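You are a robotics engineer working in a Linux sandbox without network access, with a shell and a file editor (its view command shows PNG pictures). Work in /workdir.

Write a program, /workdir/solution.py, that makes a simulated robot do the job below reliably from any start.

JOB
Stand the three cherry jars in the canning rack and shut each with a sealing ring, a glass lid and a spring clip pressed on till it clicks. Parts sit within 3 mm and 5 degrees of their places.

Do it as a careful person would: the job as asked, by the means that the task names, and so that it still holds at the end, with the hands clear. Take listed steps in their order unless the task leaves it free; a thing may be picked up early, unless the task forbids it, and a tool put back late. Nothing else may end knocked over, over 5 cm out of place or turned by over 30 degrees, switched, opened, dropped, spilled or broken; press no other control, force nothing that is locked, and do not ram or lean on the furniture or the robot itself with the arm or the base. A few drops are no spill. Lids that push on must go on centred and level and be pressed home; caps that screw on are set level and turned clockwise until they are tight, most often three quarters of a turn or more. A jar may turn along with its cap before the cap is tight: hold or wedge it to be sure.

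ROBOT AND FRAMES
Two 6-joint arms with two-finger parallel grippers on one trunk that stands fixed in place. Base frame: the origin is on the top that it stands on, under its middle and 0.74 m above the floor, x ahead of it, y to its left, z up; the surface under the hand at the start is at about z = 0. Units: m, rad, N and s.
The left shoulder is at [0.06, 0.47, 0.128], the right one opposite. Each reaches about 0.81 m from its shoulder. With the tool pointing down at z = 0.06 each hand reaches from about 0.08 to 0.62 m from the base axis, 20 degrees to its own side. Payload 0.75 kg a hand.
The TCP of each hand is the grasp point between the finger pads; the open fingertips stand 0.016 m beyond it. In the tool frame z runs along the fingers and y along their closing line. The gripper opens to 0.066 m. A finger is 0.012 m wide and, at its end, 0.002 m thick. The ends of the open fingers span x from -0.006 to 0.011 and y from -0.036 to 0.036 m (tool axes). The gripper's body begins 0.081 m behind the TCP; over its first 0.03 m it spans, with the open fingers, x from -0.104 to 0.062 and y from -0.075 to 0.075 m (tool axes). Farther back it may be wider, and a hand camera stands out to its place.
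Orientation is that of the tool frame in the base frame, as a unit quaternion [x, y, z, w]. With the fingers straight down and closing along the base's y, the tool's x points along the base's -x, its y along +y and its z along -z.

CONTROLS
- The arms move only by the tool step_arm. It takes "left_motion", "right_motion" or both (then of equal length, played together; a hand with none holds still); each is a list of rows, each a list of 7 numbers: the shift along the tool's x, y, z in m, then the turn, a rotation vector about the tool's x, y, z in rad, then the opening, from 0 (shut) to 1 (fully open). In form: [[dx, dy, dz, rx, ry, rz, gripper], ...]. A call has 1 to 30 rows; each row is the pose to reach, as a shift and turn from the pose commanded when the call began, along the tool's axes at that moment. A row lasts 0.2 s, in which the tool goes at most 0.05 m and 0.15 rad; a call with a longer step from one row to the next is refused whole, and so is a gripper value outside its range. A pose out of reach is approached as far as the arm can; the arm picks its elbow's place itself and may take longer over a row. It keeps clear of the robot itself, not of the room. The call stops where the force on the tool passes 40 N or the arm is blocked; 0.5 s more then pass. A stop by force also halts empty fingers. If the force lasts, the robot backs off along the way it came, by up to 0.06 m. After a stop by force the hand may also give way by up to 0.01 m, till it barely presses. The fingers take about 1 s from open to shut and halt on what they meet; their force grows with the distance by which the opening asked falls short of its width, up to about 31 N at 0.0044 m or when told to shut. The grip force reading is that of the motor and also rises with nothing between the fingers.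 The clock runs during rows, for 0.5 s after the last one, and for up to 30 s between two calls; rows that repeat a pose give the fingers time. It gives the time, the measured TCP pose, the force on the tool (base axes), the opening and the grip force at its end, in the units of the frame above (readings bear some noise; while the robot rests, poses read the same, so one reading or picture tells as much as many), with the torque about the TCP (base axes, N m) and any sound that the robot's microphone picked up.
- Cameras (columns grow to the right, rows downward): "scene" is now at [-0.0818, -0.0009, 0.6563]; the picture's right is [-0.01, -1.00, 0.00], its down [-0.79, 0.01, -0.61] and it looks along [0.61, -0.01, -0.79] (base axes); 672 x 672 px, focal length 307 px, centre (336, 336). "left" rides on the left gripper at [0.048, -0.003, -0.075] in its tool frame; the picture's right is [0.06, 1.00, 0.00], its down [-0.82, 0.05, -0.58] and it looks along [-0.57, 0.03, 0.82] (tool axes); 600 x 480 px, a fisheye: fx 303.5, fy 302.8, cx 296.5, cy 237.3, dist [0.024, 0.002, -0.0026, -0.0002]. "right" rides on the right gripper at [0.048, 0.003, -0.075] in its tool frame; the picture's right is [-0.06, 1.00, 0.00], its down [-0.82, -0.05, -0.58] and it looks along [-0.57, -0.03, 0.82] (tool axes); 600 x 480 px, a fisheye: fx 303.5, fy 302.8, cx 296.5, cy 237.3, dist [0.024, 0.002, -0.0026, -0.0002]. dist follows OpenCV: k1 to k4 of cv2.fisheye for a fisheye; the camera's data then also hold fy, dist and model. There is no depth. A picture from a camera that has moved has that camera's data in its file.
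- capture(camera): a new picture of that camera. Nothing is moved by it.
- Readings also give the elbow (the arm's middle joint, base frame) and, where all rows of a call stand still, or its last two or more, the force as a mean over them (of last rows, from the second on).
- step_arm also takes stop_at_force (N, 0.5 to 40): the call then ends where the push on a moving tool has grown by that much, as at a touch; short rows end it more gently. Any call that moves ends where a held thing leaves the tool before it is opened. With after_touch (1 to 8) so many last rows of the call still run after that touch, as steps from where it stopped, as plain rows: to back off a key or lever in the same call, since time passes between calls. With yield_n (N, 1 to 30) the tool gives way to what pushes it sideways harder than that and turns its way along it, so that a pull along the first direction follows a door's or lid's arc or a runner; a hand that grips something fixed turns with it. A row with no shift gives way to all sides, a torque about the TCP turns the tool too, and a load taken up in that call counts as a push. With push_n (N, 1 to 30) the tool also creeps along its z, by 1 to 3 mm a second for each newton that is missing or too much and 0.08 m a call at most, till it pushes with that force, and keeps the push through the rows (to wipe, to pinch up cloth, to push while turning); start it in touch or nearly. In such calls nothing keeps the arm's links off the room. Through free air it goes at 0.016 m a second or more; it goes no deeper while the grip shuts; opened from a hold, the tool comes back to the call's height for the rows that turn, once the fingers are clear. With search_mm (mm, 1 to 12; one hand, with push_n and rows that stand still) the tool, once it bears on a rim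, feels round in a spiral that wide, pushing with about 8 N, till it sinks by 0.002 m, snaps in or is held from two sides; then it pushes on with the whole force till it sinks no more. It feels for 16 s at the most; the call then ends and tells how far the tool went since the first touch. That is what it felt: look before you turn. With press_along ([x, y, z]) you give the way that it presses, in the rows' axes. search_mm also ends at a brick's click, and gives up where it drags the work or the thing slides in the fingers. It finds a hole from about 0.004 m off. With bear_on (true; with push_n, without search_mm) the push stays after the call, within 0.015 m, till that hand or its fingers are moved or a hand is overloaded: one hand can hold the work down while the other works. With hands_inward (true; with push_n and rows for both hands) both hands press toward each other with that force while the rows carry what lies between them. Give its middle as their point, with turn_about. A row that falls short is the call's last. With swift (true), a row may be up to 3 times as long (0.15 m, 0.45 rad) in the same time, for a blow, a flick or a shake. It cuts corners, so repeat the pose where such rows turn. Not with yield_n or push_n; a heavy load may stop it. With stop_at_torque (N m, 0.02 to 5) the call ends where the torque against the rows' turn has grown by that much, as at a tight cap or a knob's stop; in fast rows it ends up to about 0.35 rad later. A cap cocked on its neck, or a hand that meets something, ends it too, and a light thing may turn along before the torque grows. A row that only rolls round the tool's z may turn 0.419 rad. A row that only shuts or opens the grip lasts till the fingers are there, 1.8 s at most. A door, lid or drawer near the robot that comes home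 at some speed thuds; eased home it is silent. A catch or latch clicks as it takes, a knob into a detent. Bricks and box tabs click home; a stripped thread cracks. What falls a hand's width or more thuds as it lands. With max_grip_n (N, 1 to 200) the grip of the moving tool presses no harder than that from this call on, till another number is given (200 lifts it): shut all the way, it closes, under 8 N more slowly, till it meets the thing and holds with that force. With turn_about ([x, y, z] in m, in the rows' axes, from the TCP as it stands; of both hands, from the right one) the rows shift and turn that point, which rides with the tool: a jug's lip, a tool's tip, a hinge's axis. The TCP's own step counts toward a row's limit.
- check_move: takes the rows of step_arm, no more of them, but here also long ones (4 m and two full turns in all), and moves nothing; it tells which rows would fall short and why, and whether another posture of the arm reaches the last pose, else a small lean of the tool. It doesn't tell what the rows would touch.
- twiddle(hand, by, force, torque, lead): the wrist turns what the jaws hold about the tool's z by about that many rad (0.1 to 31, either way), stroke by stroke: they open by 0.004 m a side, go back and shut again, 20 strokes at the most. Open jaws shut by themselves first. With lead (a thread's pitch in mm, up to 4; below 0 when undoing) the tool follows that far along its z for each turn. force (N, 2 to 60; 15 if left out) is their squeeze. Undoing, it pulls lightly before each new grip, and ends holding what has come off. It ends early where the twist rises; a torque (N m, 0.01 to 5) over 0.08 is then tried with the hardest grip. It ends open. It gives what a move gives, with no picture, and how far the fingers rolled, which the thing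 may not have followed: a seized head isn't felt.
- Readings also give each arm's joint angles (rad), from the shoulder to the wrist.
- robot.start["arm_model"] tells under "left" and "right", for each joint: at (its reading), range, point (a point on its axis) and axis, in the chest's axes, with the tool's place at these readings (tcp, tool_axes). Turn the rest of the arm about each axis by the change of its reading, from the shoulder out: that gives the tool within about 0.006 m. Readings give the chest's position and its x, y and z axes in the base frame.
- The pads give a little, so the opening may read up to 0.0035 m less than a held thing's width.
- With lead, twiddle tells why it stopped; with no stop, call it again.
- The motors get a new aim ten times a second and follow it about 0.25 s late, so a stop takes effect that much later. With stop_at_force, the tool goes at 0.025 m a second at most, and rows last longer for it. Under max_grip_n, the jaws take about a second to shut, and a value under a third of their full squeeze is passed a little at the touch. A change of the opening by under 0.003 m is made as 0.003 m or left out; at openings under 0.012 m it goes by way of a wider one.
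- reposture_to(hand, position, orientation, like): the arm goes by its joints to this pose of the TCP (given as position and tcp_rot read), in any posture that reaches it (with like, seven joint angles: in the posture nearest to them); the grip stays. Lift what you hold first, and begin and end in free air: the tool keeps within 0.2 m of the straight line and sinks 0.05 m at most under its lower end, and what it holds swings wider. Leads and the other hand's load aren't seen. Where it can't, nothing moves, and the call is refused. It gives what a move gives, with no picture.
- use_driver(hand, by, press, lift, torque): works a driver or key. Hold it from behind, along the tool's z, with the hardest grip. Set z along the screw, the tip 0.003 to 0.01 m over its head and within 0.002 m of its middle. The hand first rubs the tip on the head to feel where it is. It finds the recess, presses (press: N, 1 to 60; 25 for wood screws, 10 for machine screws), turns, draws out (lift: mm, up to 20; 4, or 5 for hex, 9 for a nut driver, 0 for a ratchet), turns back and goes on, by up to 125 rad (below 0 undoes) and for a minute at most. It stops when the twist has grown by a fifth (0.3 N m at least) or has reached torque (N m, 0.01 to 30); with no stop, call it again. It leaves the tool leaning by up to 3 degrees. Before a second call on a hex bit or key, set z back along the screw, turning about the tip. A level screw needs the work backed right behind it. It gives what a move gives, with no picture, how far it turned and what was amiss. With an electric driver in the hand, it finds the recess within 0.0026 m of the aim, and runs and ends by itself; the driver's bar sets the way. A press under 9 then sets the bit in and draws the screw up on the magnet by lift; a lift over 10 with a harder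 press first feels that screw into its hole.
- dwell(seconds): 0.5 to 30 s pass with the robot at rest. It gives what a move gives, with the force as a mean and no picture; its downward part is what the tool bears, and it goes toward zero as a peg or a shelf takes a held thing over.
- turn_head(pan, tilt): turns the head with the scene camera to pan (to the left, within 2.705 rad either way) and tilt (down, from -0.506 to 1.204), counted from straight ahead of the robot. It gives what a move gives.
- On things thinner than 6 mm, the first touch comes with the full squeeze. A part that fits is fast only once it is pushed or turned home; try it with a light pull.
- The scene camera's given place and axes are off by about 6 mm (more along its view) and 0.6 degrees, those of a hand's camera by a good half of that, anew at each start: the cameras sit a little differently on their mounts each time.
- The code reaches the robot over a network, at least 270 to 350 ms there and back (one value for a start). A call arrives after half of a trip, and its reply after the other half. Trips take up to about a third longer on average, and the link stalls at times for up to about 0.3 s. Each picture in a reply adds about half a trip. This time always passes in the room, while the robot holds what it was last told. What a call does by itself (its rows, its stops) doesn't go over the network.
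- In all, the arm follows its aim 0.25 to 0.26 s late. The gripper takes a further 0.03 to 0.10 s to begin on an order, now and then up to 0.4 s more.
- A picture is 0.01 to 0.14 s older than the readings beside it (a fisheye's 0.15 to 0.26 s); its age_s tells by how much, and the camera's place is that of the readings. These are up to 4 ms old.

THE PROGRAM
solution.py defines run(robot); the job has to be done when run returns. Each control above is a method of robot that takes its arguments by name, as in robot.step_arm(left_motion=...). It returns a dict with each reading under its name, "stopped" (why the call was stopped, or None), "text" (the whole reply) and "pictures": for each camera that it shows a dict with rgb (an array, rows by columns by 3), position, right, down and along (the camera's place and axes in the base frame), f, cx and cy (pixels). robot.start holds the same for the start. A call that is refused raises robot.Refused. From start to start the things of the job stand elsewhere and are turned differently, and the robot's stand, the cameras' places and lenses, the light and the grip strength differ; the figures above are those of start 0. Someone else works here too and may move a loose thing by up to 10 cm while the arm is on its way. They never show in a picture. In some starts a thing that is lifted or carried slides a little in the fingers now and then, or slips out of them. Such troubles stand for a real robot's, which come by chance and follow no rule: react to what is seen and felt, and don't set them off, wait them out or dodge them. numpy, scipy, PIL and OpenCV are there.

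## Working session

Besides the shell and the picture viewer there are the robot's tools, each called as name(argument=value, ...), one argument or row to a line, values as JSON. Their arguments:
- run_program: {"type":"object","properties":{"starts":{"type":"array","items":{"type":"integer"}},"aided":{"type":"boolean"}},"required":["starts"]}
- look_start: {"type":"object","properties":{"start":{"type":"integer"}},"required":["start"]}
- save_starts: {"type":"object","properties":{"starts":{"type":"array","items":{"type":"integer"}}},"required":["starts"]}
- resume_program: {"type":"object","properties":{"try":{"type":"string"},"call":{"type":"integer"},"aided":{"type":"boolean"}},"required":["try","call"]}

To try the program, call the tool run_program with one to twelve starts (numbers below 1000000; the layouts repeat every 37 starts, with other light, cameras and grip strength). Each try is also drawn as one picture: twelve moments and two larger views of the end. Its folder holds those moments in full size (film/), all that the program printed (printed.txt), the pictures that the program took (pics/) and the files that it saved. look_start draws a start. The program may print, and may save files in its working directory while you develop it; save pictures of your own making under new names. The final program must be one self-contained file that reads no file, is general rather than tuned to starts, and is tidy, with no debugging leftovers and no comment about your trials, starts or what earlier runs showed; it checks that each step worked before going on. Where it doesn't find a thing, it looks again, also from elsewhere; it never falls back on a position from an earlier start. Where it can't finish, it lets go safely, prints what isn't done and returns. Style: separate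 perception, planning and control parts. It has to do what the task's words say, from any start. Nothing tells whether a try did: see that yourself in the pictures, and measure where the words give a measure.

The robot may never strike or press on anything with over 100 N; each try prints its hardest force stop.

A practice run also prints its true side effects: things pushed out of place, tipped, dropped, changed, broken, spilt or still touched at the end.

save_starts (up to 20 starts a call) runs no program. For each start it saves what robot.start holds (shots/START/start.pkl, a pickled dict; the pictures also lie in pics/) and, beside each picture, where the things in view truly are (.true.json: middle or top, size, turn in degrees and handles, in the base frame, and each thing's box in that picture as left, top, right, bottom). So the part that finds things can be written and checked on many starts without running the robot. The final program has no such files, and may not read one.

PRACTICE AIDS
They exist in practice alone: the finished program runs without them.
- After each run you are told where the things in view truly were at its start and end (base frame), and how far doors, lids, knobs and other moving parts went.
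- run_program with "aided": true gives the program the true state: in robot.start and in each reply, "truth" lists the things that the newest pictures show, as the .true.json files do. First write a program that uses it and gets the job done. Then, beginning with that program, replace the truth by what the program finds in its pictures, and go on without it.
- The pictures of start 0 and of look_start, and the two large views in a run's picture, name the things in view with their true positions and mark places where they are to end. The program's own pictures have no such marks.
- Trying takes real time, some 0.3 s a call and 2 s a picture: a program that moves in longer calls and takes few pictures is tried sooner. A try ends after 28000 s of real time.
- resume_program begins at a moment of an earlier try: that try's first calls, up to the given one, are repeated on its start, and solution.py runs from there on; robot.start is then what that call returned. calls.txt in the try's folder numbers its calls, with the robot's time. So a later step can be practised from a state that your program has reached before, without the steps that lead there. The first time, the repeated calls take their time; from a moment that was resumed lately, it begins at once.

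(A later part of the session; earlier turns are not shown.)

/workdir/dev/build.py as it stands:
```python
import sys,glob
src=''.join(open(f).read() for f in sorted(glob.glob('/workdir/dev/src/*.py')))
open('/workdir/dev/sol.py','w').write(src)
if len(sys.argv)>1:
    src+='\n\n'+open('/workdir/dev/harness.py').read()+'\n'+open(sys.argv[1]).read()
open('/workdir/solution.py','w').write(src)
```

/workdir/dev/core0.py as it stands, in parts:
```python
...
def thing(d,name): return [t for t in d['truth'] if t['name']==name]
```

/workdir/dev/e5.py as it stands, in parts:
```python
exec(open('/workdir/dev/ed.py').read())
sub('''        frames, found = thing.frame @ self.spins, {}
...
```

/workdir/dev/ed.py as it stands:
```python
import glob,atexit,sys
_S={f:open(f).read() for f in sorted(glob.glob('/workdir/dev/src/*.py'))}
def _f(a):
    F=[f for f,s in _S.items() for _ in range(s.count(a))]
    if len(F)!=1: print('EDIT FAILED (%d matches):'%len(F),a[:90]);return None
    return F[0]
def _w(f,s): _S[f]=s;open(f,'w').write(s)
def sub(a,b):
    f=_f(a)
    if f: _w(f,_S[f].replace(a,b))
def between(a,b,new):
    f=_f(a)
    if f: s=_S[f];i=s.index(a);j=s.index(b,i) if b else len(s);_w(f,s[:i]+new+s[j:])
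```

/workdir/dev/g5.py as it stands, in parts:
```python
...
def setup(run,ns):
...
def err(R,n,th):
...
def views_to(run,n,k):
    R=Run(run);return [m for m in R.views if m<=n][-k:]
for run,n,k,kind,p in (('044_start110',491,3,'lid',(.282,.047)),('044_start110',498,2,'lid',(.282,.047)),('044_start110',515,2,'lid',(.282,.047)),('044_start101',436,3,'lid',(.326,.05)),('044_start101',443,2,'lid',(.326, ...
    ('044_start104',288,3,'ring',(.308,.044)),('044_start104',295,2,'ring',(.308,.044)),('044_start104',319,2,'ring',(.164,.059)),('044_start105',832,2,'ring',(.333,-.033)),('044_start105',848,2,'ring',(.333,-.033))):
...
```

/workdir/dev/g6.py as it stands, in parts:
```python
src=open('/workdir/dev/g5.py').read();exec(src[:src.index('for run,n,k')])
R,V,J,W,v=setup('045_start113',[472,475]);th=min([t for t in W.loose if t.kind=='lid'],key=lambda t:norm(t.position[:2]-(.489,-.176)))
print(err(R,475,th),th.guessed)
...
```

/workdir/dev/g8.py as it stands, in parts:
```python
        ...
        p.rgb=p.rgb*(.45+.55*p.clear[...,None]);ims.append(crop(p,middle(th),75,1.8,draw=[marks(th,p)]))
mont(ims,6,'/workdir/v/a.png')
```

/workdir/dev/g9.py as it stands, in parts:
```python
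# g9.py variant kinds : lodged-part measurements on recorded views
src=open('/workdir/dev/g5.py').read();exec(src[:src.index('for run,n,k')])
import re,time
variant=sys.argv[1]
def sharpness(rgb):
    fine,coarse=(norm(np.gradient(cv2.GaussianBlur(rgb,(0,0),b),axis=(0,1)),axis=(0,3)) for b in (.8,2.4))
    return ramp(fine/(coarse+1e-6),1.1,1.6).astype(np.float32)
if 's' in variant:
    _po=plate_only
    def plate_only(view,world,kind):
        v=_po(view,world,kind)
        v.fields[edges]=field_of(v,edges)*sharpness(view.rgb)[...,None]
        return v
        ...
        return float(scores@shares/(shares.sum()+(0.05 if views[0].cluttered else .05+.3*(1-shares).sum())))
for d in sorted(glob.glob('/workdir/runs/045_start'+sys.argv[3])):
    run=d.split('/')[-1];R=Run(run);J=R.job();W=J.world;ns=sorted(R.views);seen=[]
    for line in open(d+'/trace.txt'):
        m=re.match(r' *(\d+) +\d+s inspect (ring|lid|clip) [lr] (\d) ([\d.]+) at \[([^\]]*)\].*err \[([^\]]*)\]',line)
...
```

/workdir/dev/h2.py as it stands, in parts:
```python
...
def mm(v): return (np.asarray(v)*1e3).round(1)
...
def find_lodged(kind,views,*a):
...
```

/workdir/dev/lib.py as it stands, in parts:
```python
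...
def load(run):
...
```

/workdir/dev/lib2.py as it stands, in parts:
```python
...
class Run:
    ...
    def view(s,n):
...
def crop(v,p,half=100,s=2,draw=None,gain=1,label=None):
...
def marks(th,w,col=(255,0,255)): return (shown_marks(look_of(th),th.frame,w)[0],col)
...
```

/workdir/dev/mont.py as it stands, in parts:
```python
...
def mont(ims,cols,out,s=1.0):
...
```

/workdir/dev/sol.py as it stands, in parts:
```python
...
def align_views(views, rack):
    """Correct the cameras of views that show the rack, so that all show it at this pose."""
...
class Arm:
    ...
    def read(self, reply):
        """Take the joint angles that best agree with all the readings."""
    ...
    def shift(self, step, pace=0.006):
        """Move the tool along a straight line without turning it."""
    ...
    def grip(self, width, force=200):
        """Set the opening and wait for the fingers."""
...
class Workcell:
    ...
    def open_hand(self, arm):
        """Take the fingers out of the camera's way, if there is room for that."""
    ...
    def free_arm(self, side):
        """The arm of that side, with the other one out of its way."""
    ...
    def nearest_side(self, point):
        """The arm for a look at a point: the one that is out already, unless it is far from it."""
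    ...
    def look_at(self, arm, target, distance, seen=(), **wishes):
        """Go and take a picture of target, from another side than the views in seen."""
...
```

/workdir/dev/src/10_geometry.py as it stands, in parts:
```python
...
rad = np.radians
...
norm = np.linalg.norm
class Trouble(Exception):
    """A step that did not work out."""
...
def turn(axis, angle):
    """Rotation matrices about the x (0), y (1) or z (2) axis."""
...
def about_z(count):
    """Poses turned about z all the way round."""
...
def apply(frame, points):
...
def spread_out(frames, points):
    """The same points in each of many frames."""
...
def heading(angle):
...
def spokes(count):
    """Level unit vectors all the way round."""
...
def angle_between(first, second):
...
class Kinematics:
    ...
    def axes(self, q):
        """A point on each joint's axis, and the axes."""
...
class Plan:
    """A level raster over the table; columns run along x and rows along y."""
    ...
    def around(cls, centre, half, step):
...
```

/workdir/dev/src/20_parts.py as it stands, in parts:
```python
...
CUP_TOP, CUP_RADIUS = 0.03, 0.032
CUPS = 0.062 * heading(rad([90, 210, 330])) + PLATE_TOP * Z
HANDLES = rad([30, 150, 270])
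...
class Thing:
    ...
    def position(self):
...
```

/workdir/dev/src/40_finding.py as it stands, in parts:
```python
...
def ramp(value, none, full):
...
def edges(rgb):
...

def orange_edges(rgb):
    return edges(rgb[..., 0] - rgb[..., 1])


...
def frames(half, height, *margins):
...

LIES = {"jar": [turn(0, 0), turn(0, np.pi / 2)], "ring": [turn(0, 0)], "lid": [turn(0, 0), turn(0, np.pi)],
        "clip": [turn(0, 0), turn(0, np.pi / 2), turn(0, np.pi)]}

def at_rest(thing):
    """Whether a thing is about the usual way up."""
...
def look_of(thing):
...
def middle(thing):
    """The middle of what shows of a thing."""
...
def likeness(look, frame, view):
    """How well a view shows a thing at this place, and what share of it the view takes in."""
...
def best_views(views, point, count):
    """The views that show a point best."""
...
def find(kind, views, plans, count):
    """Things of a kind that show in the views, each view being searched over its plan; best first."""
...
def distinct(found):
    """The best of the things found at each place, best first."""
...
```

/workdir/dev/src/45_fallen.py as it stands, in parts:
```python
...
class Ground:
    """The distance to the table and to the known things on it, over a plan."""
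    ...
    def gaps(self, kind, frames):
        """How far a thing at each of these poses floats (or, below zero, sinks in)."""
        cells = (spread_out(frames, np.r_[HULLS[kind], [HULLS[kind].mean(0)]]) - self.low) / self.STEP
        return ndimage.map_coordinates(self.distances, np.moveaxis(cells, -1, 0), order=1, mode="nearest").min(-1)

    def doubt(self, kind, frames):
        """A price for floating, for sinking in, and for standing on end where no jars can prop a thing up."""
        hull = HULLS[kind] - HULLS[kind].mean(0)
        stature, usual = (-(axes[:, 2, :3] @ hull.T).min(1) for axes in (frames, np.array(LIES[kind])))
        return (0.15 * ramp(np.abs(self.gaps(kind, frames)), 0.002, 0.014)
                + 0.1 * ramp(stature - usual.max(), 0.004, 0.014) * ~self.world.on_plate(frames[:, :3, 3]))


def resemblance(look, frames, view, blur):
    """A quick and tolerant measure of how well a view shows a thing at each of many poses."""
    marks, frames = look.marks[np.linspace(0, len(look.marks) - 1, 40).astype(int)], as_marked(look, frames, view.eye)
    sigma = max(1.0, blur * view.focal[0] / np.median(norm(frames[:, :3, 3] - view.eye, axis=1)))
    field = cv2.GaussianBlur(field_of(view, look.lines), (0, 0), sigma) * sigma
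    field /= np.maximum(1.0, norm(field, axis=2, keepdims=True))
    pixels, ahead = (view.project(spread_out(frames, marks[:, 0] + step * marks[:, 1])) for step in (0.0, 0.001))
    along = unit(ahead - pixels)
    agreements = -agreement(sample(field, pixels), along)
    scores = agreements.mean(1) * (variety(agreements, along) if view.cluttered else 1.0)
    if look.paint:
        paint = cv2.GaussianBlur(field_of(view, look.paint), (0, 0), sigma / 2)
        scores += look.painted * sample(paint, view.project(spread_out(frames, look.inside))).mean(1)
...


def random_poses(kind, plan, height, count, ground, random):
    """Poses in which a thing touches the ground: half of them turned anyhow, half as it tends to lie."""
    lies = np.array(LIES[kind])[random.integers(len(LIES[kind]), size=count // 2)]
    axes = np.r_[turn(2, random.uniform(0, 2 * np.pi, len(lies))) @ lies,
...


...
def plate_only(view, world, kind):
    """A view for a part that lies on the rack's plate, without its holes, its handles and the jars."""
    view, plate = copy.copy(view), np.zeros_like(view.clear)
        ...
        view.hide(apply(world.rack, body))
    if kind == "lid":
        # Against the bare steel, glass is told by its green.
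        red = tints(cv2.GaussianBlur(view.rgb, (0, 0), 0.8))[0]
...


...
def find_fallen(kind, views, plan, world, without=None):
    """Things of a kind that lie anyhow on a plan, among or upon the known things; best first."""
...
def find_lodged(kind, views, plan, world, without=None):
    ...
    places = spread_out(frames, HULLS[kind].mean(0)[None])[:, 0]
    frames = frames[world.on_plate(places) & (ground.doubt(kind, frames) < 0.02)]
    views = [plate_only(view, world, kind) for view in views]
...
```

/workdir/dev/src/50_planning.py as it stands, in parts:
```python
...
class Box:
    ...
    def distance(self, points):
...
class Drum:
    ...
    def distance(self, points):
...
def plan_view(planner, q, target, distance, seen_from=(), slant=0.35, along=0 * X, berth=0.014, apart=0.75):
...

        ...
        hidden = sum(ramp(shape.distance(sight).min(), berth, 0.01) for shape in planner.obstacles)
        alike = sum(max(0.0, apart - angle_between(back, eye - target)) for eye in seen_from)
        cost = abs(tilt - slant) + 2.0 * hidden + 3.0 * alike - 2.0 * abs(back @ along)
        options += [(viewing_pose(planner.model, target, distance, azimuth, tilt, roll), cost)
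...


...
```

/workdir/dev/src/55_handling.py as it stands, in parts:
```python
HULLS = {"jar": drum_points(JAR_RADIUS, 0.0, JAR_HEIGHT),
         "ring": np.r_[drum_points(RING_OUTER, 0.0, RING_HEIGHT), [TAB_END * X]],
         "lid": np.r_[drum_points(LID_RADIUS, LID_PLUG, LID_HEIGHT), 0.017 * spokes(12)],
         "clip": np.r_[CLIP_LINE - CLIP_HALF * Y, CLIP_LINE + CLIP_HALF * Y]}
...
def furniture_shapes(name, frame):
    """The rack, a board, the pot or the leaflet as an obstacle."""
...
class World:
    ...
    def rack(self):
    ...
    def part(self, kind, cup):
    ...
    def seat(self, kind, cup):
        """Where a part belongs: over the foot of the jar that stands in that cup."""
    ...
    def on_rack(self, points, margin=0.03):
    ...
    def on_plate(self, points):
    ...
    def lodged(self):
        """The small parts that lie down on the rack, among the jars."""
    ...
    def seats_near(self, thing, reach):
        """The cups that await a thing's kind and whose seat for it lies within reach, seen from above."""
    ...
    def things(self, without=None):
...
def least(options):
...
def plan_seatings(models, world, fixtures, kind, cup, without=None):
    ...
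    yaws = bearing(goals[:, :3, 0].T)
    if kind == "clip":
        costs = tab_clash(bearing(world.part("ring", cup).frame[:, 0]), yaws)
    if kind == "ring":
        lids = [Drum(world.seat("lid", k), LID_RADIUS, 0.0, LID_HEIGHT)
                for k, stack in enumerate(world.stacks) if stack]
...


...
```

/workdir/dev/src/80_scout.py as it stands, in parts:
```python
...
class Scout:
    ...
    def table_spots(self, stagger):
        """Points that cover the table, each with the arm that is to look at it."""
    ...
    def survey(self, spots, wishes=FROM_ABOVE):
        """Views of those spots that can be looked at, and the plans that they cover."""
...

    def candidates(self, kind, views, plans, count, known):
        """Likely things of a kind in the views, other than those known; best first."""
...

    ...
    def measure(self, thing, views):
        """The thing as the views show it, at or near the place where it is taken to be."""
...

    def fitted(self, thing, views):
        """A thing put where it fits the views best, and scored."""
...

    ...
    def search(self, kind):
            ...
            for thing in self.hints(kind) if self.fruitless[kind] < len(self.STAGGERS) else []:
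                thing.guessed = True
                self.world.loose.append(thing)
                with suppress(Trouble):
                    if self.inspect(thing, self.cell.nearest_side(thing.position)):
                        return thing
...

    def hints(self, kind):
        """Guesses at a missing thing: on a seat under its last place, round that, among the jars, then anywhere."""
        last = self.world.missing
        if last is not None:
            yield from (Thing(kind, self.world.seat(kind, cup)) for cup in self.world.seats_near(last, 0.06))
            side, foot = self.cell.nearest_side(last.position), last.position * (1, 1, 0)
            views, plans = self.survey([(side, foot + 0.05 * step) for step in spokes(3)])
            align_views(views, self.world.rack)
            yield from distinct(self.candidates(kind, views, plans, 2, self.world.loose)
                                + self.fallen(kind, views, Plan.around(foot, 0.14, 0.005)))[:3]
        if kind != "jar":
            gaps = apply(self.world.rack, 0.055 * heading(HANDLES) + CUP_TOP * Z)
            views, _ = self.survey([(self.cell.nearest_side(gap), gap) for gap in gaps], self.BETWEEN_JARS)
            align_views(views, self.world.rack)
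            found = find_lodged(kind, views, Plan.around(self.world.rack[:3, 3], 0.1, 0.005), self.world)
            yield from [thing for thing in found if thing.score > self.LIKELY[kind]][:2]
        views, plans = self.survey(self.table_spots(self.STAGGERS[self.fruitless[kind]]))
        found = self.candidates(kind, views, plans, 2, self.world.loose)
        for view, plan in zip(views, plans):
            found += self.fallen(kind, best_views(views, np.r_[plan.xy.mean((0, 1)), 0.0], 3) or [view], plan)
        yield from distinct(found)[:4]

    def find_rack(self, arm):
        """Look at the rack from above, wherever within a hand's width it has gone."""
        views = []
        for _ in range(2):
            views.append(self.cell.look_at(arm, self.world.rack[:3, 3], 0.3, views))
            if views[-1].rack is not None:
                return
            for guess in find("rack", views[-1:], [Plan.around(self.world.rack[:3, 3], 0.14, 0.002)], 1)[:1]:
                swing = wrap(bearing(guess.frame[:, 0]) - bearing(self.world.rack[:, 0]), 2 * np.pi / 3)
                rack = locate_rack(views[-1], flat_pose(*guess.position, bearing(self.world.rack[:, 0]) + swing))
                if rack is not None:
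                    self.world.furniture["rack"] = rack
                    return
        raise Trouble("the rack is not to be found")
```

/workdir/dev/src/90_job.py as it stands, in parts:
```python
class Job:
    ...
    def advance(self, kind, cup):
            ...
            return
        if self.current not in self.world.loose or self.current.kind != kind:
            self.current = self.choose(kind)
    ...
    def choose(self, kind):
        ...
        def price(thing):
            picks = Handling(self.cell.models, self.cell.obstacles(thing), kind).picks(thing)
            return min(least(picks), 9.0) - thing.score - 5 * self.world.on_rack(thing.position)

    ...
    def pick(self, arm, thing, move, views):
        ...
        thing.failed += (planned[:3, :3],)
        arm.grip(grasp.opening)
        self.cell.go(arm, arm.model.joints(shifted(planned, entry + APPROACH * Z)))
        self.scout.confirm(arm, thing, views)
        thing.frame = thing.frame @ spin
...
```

```bash
cd /workdir/dev; export OMP_NUM_THREADS=1; python3 - <<'E'
exec(open('/workdir/dev/ed.py').read())
sub('''def orange_edges(rgb):''','''def sharpness(rgb):
    """Near one on edges that are sharp, and nil on soft shading."""
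    fine, coarse = (norm(np.gradient(cv2.GaussianBlur(rgb, (0, 0), blur), axis=(0, 1)), axis=(0, 3))
                    for blur in (0.8, 2.4))
    return ramp(fine / (coarse + 1e-6), 1.1, 1.6)


def orange_edges(rgb):''')
sub('''    if kind == "lid":
        # Against the bare steel''','''    if kind == "clip":
        view.fields = {edges: edges(view.rgb) * (view.clear * sharpness(view.rgb))[..., None]}
    if kind == "lid":
        # Against the bare steel''')
sub('''    """A view for a part that lies on the rack's plate, without its holes, its handles and the jars."""''','''    """A view for a part that lies on the rack's plate, without its holes, handles and shadows, and the jars."""''')
between('''        """A price for floating, for sinking in,''','''

def resemblance''','''        """A price for floating or sinking in, for standing on end with no jars to lean on, and for a clip askew."""
        hull = HULLS[kind] - HULLS[kind].mean(0)
        stature, usual = (-(axes[:, 2, :3] @ hull.T).min(1) for axes in (frames, np.array(LIES[kind])))
        askew = ramp(np.abs(frames[:, 2, 1:3]).max(1), np.cos(rad(6)), np.cos(rad(20))) * (kind == "clip")
        return (0.15 * ramp(np.abs(self.gaps(kind, frames)), 0.002, 0.014) + 0.08 * askew
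                + 0.1 * ramp(stature - usual.max(), 0.004, 0.014) * ~self.world.on_plate(frames[:, :3, 3]))
''')
sub('''(ground.doubt(kind, frames) < 0.02)]''','''(np.abs(ground.gaps(kind, frames)) < 0.0035)]''')
E
grep -n "def doubt" -A12 src/45_fallen.py; cat > g10.py <<'E'
src=open('/workdir/dev/g5.py').read();exec(src[:src.index('for run,n,k')])
R,V,J,W,v=setup('045_start113',[496,499,502]);th=min([t for t in W.loose if t.kind=='lid'],key=lambda t:norm(t.position[:2]-(.131,.003)))
S=J.scout
for lies in (LIES['lid'],LIES['lid']+[turn(0,np.pi/2)]):
    LIES['lid']=lies
    plan=Plan.around(middle(th),.04,.001)
    o=S.fitted(th,V);print('fitted',err(R,502,o))
    for g in find_fallen('lid',V,plan,W,th)[:2]:
        f=S.fitted(g,V);print('fallen',err(R,502,g),'->',err(R,502,f),mm(f.position),[np.round(likeness(look_of(f),f.frame,w),2).tolist() for w in V])
mont([crop(w,middle(f),80,2.5,draw=[marks(S.fitted(find_fallen('lid',V,plan,W,th)[0],V),w)]) for w in V],3,'/workdir/v/a.png')
E
python3 g10.py
```

```text
27:    def doubt(self, kind, frames):
28-        """A price for floating or sinking in, for standing on end with no jars to lean on, and for a clip askew."""
29-        hull = HULLS[kind] - HULLS[kind].mean(0)
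30-        stature, usual = (-(axes[:, 2, :3] @ hull.T).min(1) for axes in (frames, np.array(LIES[kind])))
31-        askew = ramp(np.abs(frames[:, 2, 1:3]).max(1), np.cos(rad(6)), np.cos(rad(20))) * (kind == "clip")
32-        return (0.15 * ramp(np.abs(self.gaps(kind, frames)), 0.002, 0.014) + 0.08 * askew
33-                + 0.1 * ramp(stature - usual.max(), 0.004, 0.014) * ~self.world.on_plate(frames[:, :3, 3]))
34-
35-
36-def resemblance(look, frames, view, blur):
37-    """A quick and tolerant measure of how well a view shows a thing at each of many poses."""
38-    marks, frames = look.marks[np.linspace(0, len(look.marks) - 1, 40).astype(int)], as_marked(look, frames, view.eye)
39-    sigma = max(1.0, blur * view.focal[0] / np.median(norm(frames[:, :3, 3] - view.eye, axis=1)))
fitted score 0.19 err [ 4.9 -5.7 -3.3] tilt 88 (T 90)
fallen score 0.16 err [ 12.3 -12.2 -17.7] tilt 175 (T 90) -> score 0.16 err [ 12.9 -12.8 -18.5] tilt 179 (T 90) [137.7  -3.5  19. ] [[0.27, 0.99], [0.13, 1.0], [0.09, 1.0]]
fallen score 0.08 err [-16.8   4.2 -16. ] tilt 1 (T 90) -> score 0.09 err [-23.    0.6 -19.5] tilt 10 (T 90) [100.9   8.4  -0.8] [[0.04, 1.0], [0.07, 1.0], [0.16, 1.0]]
fitted score 0.19 err [ 4.9 -5.7 -3.3] tilt 88 (T 90)
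fallen score 0.26 err [-0.5 -0.9  0.2] tilt 91 (T 90) -> score 0.26 err [-0.5 -0.8  0.2] tilt 91 (T 90) [117.1  14.8  28.3] [[0.3, 1.0], [0.19, 1.0], [0.32, 0.93]]
fallen score 0.09 err [-47.6 -23.1  -2.9] tilt 79 (T 90) -> score 0.10 err [-45.  -20.1  -9.1] tilt 73 (T 90) [88.4 -8.4 16.1] [[0.07, 1.0], [0.09, 1.0], [0.14, 1.0]]
```

View /workdir/v/a.png

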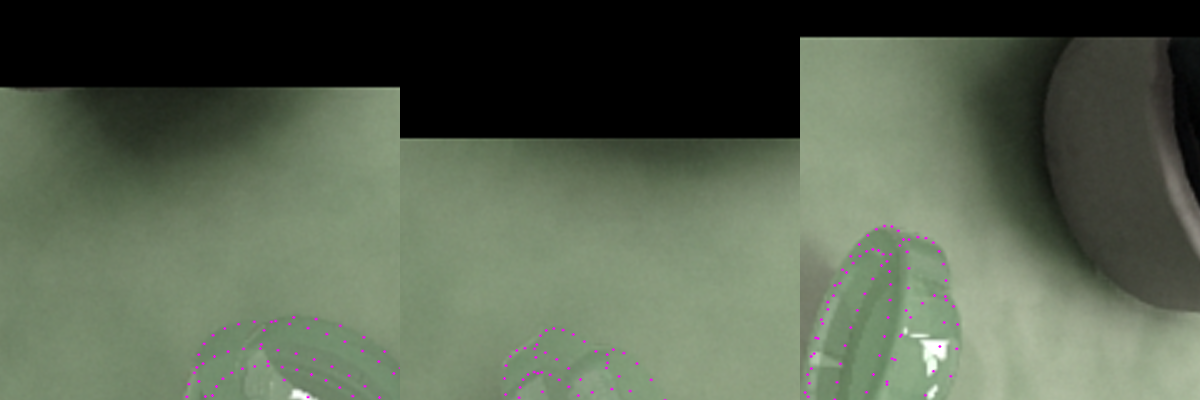

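```bash
cd /workdir/dev; export OMP_NUM_THREADS=1; python3 - <<'E'
exec(open('/workdir/dev/ed.py').read())
sub('''LIES = {"jar": [turn(0, 0), turn(0, np.pi / 2)], "ring": [turn(0, 0)], "lid": [turn(0, 0), turn(0, np.pi)],
        "clip": [turn(0, 0), turn(0, np.pi / 2), turn(0, np.pi)]}''','''# How each part can lie by itself: upright, on its side or upside down.
LIES = {kind: turn(0, rad(angles)) for kind, angles in (
    ("jar", [0, 90]), ("ring", [0]), ("lid", [0, 90, 180]), ("clip", [0, 90, 180]))}''')
sub('''(frames, np.array(LIES[kind]))''','''(frames, LIES[kind])''')
sub('''np.array(LIES[kind])[random''','''LIES[kind][random''')
E
grep -n "def turn" -A10 src/10_geometry.py; cat > g11.py <<'E'
src=open('/workdir/dev/g5.py').read();exec(src[:src.index('for run,n,k')])
import re
for d in sorted(glob.glob('/workdir/runs/'+sys.argv[1])):
    run=d.split('/')[-1];R=None;cnt=0
    for line in open(d+'/trace.txt'):
        m=re.match(r' *(\d+) +\d+s inspect (lid) [lr] None ([\d.]+) at \[([^\]]*)\]',line)
        if not m: continue
        cnt+=1
        if cnt>12: break
        n,kind=int(m[1]),m[2];at=np.array(m[4].split(),float)/1e3
        R,V,J,W,v=setup(run,views_to(run,n,3));th=min([t for t in W.loose if t.kind==kind],key=lambda t:norm(middle(t)-at));th.guessed=True
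        f=J.scout.measure(th,V)
        try: print(run,n,'plate' if W.on_plate(middle(f)) else '     ',err(R,n,f),flush=True)
        except Exception as e: print(run,n,'%.2f'%f.score,'no lid in view',flush=True)
E
timeout 570 sh -c 'python3 g11.py "045*" > o_x.txt 2>&1 & python3 g11.py "04[0-3]*" > o_b.txt 2>&1; wait'; cat o_x.txt o_b.txt
```

```text
40:def turn(axis, angle):
41-    """Rotation matrices about the x (0), y (1) or z (2) axis."""
42-    angle = np.asarray(angle, float)
43-    i, j = (axis + 1) % 3, (axis + 2) % 3
44-    matrix = np.zeros(angle.shape + (3, 3))
45-    matrix[..., axis, axis] = 1.0
46-    matrix[..., i, i] = matrix[..., j, j] = np.cos(angle)
47-    matrix[..., j, i] = np.sin(angle)
48-    matrix[..., i, j] = -matrix[..., j, i]
49-    return matrix
50-
045_start113 502       score 0.27 err [-0.5 -0.8  0.3] tilt 90 (T 90)
045_start113 521 plate score 0.00 err [-48.  -35.8 -61. ] tilt 90 (T 0)
045_start113 530 plate score 0.00 err [-73.6 -50.1 -61.4] tilt 126 (T 0)
045_start113 539       score 0.21 err [-22.2 -86.9 -13.6] tilt 148 (T 0)
045_start113 603       score 0.27 err [249.2 -20.9 -91.1] tilt 1 (T 0)
045_start113 612 plate score 0.00 err [-60.  -63.5 -58.5] tilt 90 (T 0)
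045_start113 675       score 0.00 err [ -0.6 184.  -72.4] tilt 170 (T 0)
045_start113 684       score 0.00 err [ 14.   -7.4 -14.2] tilt 173 (T 90)
045_start113 747 plate score 0.00 err [ 39.4  52.9 -65.1] tilt 127 (T 0)
045_start113 756       score 0.00 err [163.5 -89.5 -37. ] tilt 18 (T 0)
045_start113 819       score 0.00 err [ 14.5 145.3 -81.7] tilt 169 (T 0)
045_start113 828       score 0.16 err [152.   80.3 -52.3] tilt 100 (T 0)
045_start119 974       score 0.08 err [-33.9  62.6  62.2] tilt 11 (T 90)
045_start119 983       score 0.11 err [-30.5  61.6  62.7] tilt 12 (T 90)
045_start122 499       score 0.00 err [-96.6 -46.4   0.4] tilt 0 (T 0)
Traceback (most recent call last):
  File "/workdir/dev/g11.py", line 5, in <module>
    for line in open(d+'/trace.txt'):
                ~~~~^^^^^^^^^^^^^^^^
FileNotFoundError: [Errno 2] No such file or directory: '/workdir/runs/040_start1031/trace.txt'
```

```bash
cd /workdir/dev; export OMP_NUM_THREADS=1; cat > g12.py <<'E'
exec(open('/workdir/dev/lib2.py').read())
out=[]
for d in sorted(glob.glob('/workdir/runs/0[34]*')):
    F=sorted(glob.glob(d+'/ck_*'),key=lambda f:int(f.split('_')[-1][:-4]))
    if not F: continue
    try: J=pickle.load(open(F[0],'rb'))[1]
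    except Exception as e: continue
    W=J.world
    S=J.cell.fixtures+[s for n in W.furniture.keys()&{'pot','leaflet'} for s in furniture_shapes(n,W.furniture[n])]
    for t in W.loose:
        ds=[s.distance(middle(t)) for s in S];out.append((round(min(ds)*1e3),int(np.argmin(ds)),d[-12:],t.kind,round(t.score,2),mm(middle(t)).round().tolist()))
print(len(out),len(J.cell.fixtures));[print(o) for o in sorted(out)[:14]]
E
python3 g12.py
```

```text
1082 12
(-27, 10, '/036_start65', 'clip', 0.27, [552.0, 194.0, 6.0])
(-7, 5, '/032_start49', 'lid', 0.26, [100.0, -388.0, 7.0])
(-6, 5, '/034_start44', 'lid', 0.26, [97.0, -390.0, 14.0])
(-5, 0, '/036_start68', 'lid', 0.28, [41.0, -28.0, 6.0])
(-4, 0, '/036_start72', 'lid', 0.29, [38.0, -28.0, 4.0])
(29, 12, '/038_start94', 'lid', 0.3, [627.0, 269.0, 25.0])
(35, 2, '/036_start69', 'lid', 0.3, [156.0, 369.0, 23.0])
(36, 2, '/032_start49', 'clip', 0.42, [200.0, 485.0, 11.0])
(36, 2, '/037_start86', 'clip', 0.47, [200.0, 486.0, 8.0])
(38, 14, '/038_start98', 'lid', 0.51, [470.0, -158.0, 23.0])
(39, 5, '/035_start60', 'lid', 0.46, [152.0, -360.0, 14.0])
(39, 9, '/038_start97', 'lid', 0.36, [152.0, -359.0, 15.0])
(41, 2, '/035_start62', 'clip', 0.45, [196.0, 524.0, 8.0])
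(41, 6, '/044_start99', 'clip', 0.44, [196.0, 524.0, 10.0])
```

```bash
cd /workdir/dev; export OMP_NUM_THREADS=1; python3 - <<'E'
exec(open('/workdir/dev/ed.py').read())
between('''    def candidates(self, kind, views, plans, count, known):''','''    def fitted(self, thing, views):''','''    def possible(self, thing):
        """Whether a thing is clear of the robot, the pot and the leaflet, parts of which can look like it."""
        barred = self.cell.fixtures + [shape for name in self.world.furniture.keys() & {"pot", "leaflet"}
                                       for shape in furniture_shapes(name, self.world.furniture[name])]
        return min(shape.distance(middle(thing)) for shape in barred) > 0.008

    def candidates(self, kind, views, plans, count, known):
        """Likely things of a kind in the views, other than those known; best first."""
        taken = [thing.position for thing in known if thing.kind == kind or kind == "lid"]
        if kind == "lid":
            taken += list(apply(self.world.rack, CUPS))
        else:
            taken += [self.world.part(kind, cup).position
                      for cup, stack in enumerate(self.world.stacks) if kind in stack]
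        return [thing for thing in find(kind, views, plans, count + len(taken))
                if thing.score > self.LIKELY[kind] and self.possible(thing)
                and all(norm((thing.position - other)[:2]) > 0.025 for other in taken)]

    def fallen(self, kind, views, plan, without=None):
        """Likely things of a kind that lie anyhow on a plan, other than those known; best first."""
        taken = [middle(thing) for thing in self.world.things(without) if thing.kind == kind]
        return [thing for thing in find_fallen(kind, views, plan, self.world, without)
                if thing.score > 0.75 * self.LIKELY[kind] and self.possible(thing)
                and (middle(thing)[2] < 0.07 or self.world.on_rack(thing.position))
                and all(norm(middle(thing) - other) > 0.024 for other in taken)]

    def certain(self, thing):
        """Whether a thing scores well enough; a lid that is not upright shows fewer of its lines."""
        return thing.score > self.CERTAIN[thing.kind] - 0.04 * (thing.kind == "lid" and not at_rest(thing))

    def inspect(self, thing, side):
        """Measure a loose thing from close by; returns the views, or None if it is not there."""
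        arm, views, wishes = self.cell.free_arm(side), [], self.CLOSE_BY
        if thing in self.world.lodged():
            wishes = self.BETWEEN_JARS
            self.cell.open_hand(arm)
        for _ in range(4):
            views.append(self.cell.look_at(arm, middle(thing), seen=views, **wishes))
            if len(views) > 1 + thing.guessed:
                found = self.measure(thing, views)
                if self.certain(found):
                    # What turns up well away from where it was expected is looked at again there.
                    thing.guessed = norm((middle(found) - middle(thing))[:2]) > 0.025
                    thing.frame, thing.score = found.frame, found.score
                    if not thing.guessed:
                        return views
        return None

    def measure(self, thing, views):
        """The thing as the views show it, at or near the place where it is taken to be."""
        align_views(views, self.world.rack)
        kind, same = thing.kind, self.fitted(thing, views)
        if not thing.guessed and same.score > 1.3 * self.CERTAIN[kind]:
            return same
        plan = Plan.around(middle(thing), 0.04, 0.001)
        others = [other for other in self.world.loose if other is not thing]
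        guesses = [Thing(kind, self.world.seat(kind, cup) @ spin) for cup in self.world.seats_near(thing, 0.04)
                   for spin in about_z(9 if kind == "clip" else 1)]
        guesses += self.fallen(kind, views, plan, thing)[:1]
        guesses += self.candidates(kind, views, [plan] * len(views), 1, others)[:1]
        if thing in self.world.lodged():
            guesses += find_lodged(kind, views, plan, self.world, thing)[:1]
        options = ([] if thing.guessed else [same]) + [self.fitted(guess, views) for guess in guesses]
        ground = Ground(self.world, plan, thing)
        return max(options, key=lambda option: option.score - ground.doubt(kind, option.frame[None])[0],
                   default=Thing(kind, thing.frame))

''')
between('''    def hints(self, kind):''','''    def find_rack(self, arm):''','''    def hints(self, kind):
        """Guesses at a missing thing, sought first where it is likeliest to be."""
        last, searches = self.world.missing, [self.on_table, self.among_jars]
        if last is not None:
            yield from (Thing(kind, self.world.seat(kind, cup)) for cup in self.world.seats_near(last, 0.06))
            yield from self.near(last)
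            if self.world.on_rack(last.position, 0.1):
                searches.reverse()
        for search in searches:
            yield from search(kind)

    def near(self, last):
        """Guesses at a thing round the place where it was last."""
        side, foot = self.cell.nearest_side(last.position), last.position * (1, 1, 0)
        views, plans = self.survey([(side, foot + 0.05 * step) for step in spokes(3)])
        align_views(views, self.world.rack)
        return distinct(self.candidates(last.kind, views, plans, 2, self.world.loose)
                        + self.fallen(last.kind, views, Plan.around(foot, 0.14, 0.005)))[:3]

    def among_jars(self, kind):
        """Guesses at a small part down on the rack's plate."""
        if kind == "jar":
            return []
        gaps = apply(self.world.rack, 0.055 * heading(HANDLES) + CUP_TOP * Z)
        views, _ = self.survey([(self.cell.nearest_side(gap), gap) for gap in gaps], self.BETWEEN_JARS)
        align_views(views, self.world.rack)
        found = find_lodged(kind, views, Plan.around(self.world.rack[:3, 3], 0.1, 0.005), self.world)
        return [thing for thing in found if thing.score > 0.85 * self.LIKELY[kind]][:2]

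    def on_table(self, kind):
        """Guesses at a thing anywhere on the table, from other places each time that none was right."""
        views, plans = self.survey(self.table_spots(self.STAGGERS[self.fruitless[kind]]))
        found = self.candidates(kind, views, plans, 2, self.world.loose)
        for view, plan in zip(views, plans):
            found += self.fallen(kind, best_views(views, np.r_[plan.xy.mean((0, 1)), 0.0], 3) or [view], plan)
        return distinct(found)[:4]

''')
sub('''            arm.grip(grasp.opening)
            arm.shift(entry)
            raise Trouble("the fingers did not close''','''            thing.guessed = True
            arm.grip(grasp.opening)
            arm.shift(entry)
            raise Trouble("the fingers did not close''')
sub('''        if self.current not in self.world.loose or self.current.kind != kind:''','''        if self.current not in self.world.loose or self.current.kind != kind or len(self.current.failed) > 3:''')
sub('''            return min(least(picks), 9.0) - thing.score - 5 * self.world.on_rack(thing.position)''','''            risk = 0.4 * len(thing.failed) - thing.score
            return min(least(picks), 9.0) + risk - 5 * self.world.on_rack(thing.position)''')
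sub('''        alike = sum(max(0.0, apart - angle_between(back, eye - target)) for eye in seen_from)
        cost = abs(tilt - slant) + 2.0 * hidden + 3.0 * alike''','''        alike = sum(ramp(angle_between(back, eye - target), apart, 0.0) for eye in seen_from)
        cost = abs(tilt - slant) + 2.0 * hidden + 2.25 * alike''')
E
grep -n "guessed" src/*.py; cat mk2.sh; cat x31.py
```

```text
src/20_parts.py:43:    guessed: bool = False  # whether it is still unsure which way up it lies
src/45_fallen.py:114:    """The things that guessed poses lead to as they are varied and culled on ever sharper views; best first."""
src/80_scout.py:146:            if len(views) > 1 + thing.guessed:
src/80_scout.py:150:                    thing.guessed = norm((middle(found) - middle(thing))[:2]) > 0.025
src/80_scout.py:152:                    if not thing.guessed:
src/80_scout.py:160:        if not thing.guessed and same.score > 1.3 * self.CERTAIN[kind]:
src/80_scout.py:170:        options = ([] if thing.guessed else [same]) + [self.fitted(guess, views) for guess in guesses]
src/80_scout.py:252:                thing.guessed = True
src/90_job.py:137:            thing.guessed = True
#!/bin/sh
cd /workdir && cat dev/src/*.py dev/h2.py $1 > solution.py && python3 -m py_compile solution.py
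CAP=1500
PD=dict(jar=.22,ring=.15,lid=.28,clip=.13);NDROP=Counter()
def maybe(arm,corners,pace=.04):
    if arm.load is not None:
        k=arm.load.thing.kind
        if NDROP[k]<1+(k=='clip') and sum(NDROP.values())<4 and rng().uniform()<PD[k]: DROP['armed']=True;NDROP[k]+=1;print('inject',k)
wrap_method(Arm,'travel',before=maybe)
```

```bash
cd /workdir; export OMP_NUM_THREADS=1; python3 dev/build.py && python3 - <<'E'
import ast,re
s=open('/workdir/solution.py').read();print(len(s.splitlines()),max(map(len,s.splitlines())))
E
cd dev; cat > g13.py <<'E'
src=open('/workdir/dev/g5.py').read();exec(src[:src.index('for run,n,k')])
import re,time
# seated parts, measured with the full branch
for run in ('045_start111','045_start121'):
    for line in open('/workdir/runs/'+run+'/trace.txt'):
        m=re.match(r' *(\d+) +\d+s SEATED (\w+) ([\d.]+) .* at \[([^\]]*)\]',line)
        if not m: continue
        n,kind=int(m[1]),m[2];at=np.array(m[4].split(),float)/1e3
        R,V,J,W,v=setup(run,views_to(run,n,2));th=min([t for t in W.loose if t.kind==kind],key=lambda t:norm(middle(t)-at));th.guessed=True
        t=time.time();f=J.scout.measure(th,V);g=Ground(W,Plan.around(middle(th),.04,.001),th)
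        print(run[-3:],n,kind,m[3],err(R,n,f),'doubt %.3f'%g.doubt(kind,f.frame[None])[0],'%.0fs'%(time.time()-t),flush=True)
E
timeout 500 python3 g13.py; cd ..; sh dev/mk2.sh
```

```text
2758 119
111 131 jar 0.33 score 0.50 err [-1.   0.1 -0.1] tilt 0 (T 0) doubt 0.000 6s
111 162 jar 0.52 score 0.55 err [-0.8  0.   0.1] tilt 0 (T 0) doubt 0.000 5s
111 194 jar 0.17 score 0.36 err [-0.4 -0.3  0.4] tilt 0 (T 0) doubt 0.000 6s
111 227 ring 0.76 score 0.79 err [-0.7 -0.1 -0.1] tilt 1 (T 0) doubt 0.000 5s
111 258 ring 0.77 score 0.80 err [-0.6 -0.2 -0.3] tilt 0 (T 0) doubt 0.000 5s
111 292 ring 0.78 score 0.79 err [ 0.2 -0.4 -0.5] tilt 1 (T 0) doubt 0.000 5s
111 444 jar 0.43 score 0.50 err [-0.1  0.3 -0. ] tilt 0 (T 0) doubt 0.000 6s
111 475 ring 0.75 score 0.79 err [-0.5 -0.1 -1. ] tilt 1 (T 0) doubt 0.000 5s
111 602 jar 0.49 score 0.54 err [-0.9 -0.1  0.8] tilt 0 (T 0) doubt 0.000 5s
111 633 ring 0.77 score 0.77 err [-0.2  0.1 -0.6] tilt 1 (T 0) doubt 0.000 5s
111 667 lid 0.50 score 0.50 err [-0.4  0.5 -0.6] tilt 0 (T 0) doubt 0.000 4s
111 708 lid 0.48 score 0.50 err [-0.   0.3 -0.8] tilt 0 (T 0) doubt 0.000 4s
111 753 lid 0.46 score 0.50 err [ 0.   0.1 -0.5] tilt 0 (T 0) doubt 0.000 4s
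111 844 clip 0.42 score 0.39 err [-0.4 -0.8  0.1] tilt 0 (T 0) doubt 0.059 6s
111 976 clip 0.39 score 0.38 err [-0.3 -0.2  0. ] tilt 1 (T 0) doubt 0.059 6s
111 1065 clip 0.39 score 0.36 err [-0.1  0.3  0.6] tilt 1 (T 0) doubt 0.050 6s
121 135 jar 0.42 score 0.51 err [ 0.7  0.3 -0. ] tilt 1 (T 0) doubt 0.000 6s
121 168 jar 0.51 score 0.52 err [ 0.6 -0.3  0.5] tilt 0 (T 0) doubt 0.000 6s
121 200 jar 0.50 score 0.43 err [-0.6  0.4 -0.2] tilt 0 (T 0) doubt 0.000 6s
121 232 ring 0.77 score 0.78 err [-0.9 -0.  -0.4] tilt 0 (T 0) doubt 0.000 5s
121 264 ring 0.76 score 0.79 err [ 0.6  0.  -0.3] tilt 0 (T 0) doubt 0.000 5s
121 405 jar 0.51 score 0.53 err [-0.1  0.2 -0.9] tilt 1 (T 0) doubt 0.000 5s
121 433 ring 0.78 score 0.79 err [ 0.4  0.6 -0.9] tilt 1 (T 0) doubt 0.000 5s
121 461 ring 0.78 score 0.79 err [-0.2  0.5 -0.7] tilt 1 (T 180) doubt 0.000 4s
121 496 lid 0.44 score 0.50 err [ 0.   1.4 -1.1] tilt 0 (T 0) doubt 0.000 4s
121 538 lid 0.46 score 0.50 err [ 1.1 -0.1 -0.8] tilt 0 (T 0) doubt 0.000 4s
121 578 lid 0.41 score 0.50 err [-0.7 -0.9 -0.9] tilt 0 (T 0) doubt 0.000 4s
121 648 clip 0.37 score 0.36 err [ 0.5  0.3 -0.3] tilt 1 (T 0) doubt 0.063 6s
121 950 jar 0.46 score 0.46 err [-0.3  0.  -0.8] tilt 0 (T 0) doubt 0.000 5s
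121 977 ring 0.78 score 0.80 err [ 0.1 -0.3 -1. ] tilt 1 (T 0) doubt 0.000 5s
121 1011 lid 0.31 score 0.50 err [-0.5  0.2 -1.1] tilt 0 (T 0) doubt 0.000 4s
121 1052 clip 0.30 score 0.33 err [ 0.6 -0.3 -2.1] tilt 1 (T 0) doubt 0.084 6s
121 1155 clip 0.37 score 0.35 err [-0.1  0.2 -0.8] tilt 1 (T 0) doubt 0.070 6s
```

```bash
cd /workdir/dev; export OMP_NUM_THREADS=1; python3 - <<'E'
exec(open('/workdir/dev/ed.py').read())
sub('''        cells = (spread_out(frames, np.r_[HULLS[kind], [HULLS[kind].mean(0)]]) - self.low) / self.STEP''','''        core = 0 * Z if kind == "clip" else HULLS[kind].mean(0)
        cells = (spread_out(frames, np.r_[HULLS[kind], [core]]) - self.low) / self.STEP''')
E
sed -i "s/SEATED (\\\\w+)/SEATED (clip)/" g13.py; timeout 500 python3 g13.py; cd ..; sh dev/mk2.sh
```

```text
111 844 clip 0.42 score 0.39 err [-0.4 -0.8  0.1] tilt 0 (T 0) doubt 0.000 6s
111 976 clip 0.39 score 0.38 err [-0.3 -0.2 -0. ] tilt 1 (T 0) doubt 0.000 6s
111 1065 clip 0.39 score 0.36 err [-0.1  0.3  0.6] tilt 1 (T 0) doubt 0.000 6s
121 648 clip 0.37 score 0.36 err [ 0.5  0.3 -0.3] tilt 1 (T 0) doubt 0.000 6s
121 1052 clip 0.30 score 0.33 err [ 0.6 -0.3 -2.1] tilt 1 (T 0) doubt 0.000 6s
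121 1155 clip 0.37 score 0.35 err [-0.1  0.2 -0.8] tilt 1 (T 0) doubt 0.000 6s
```

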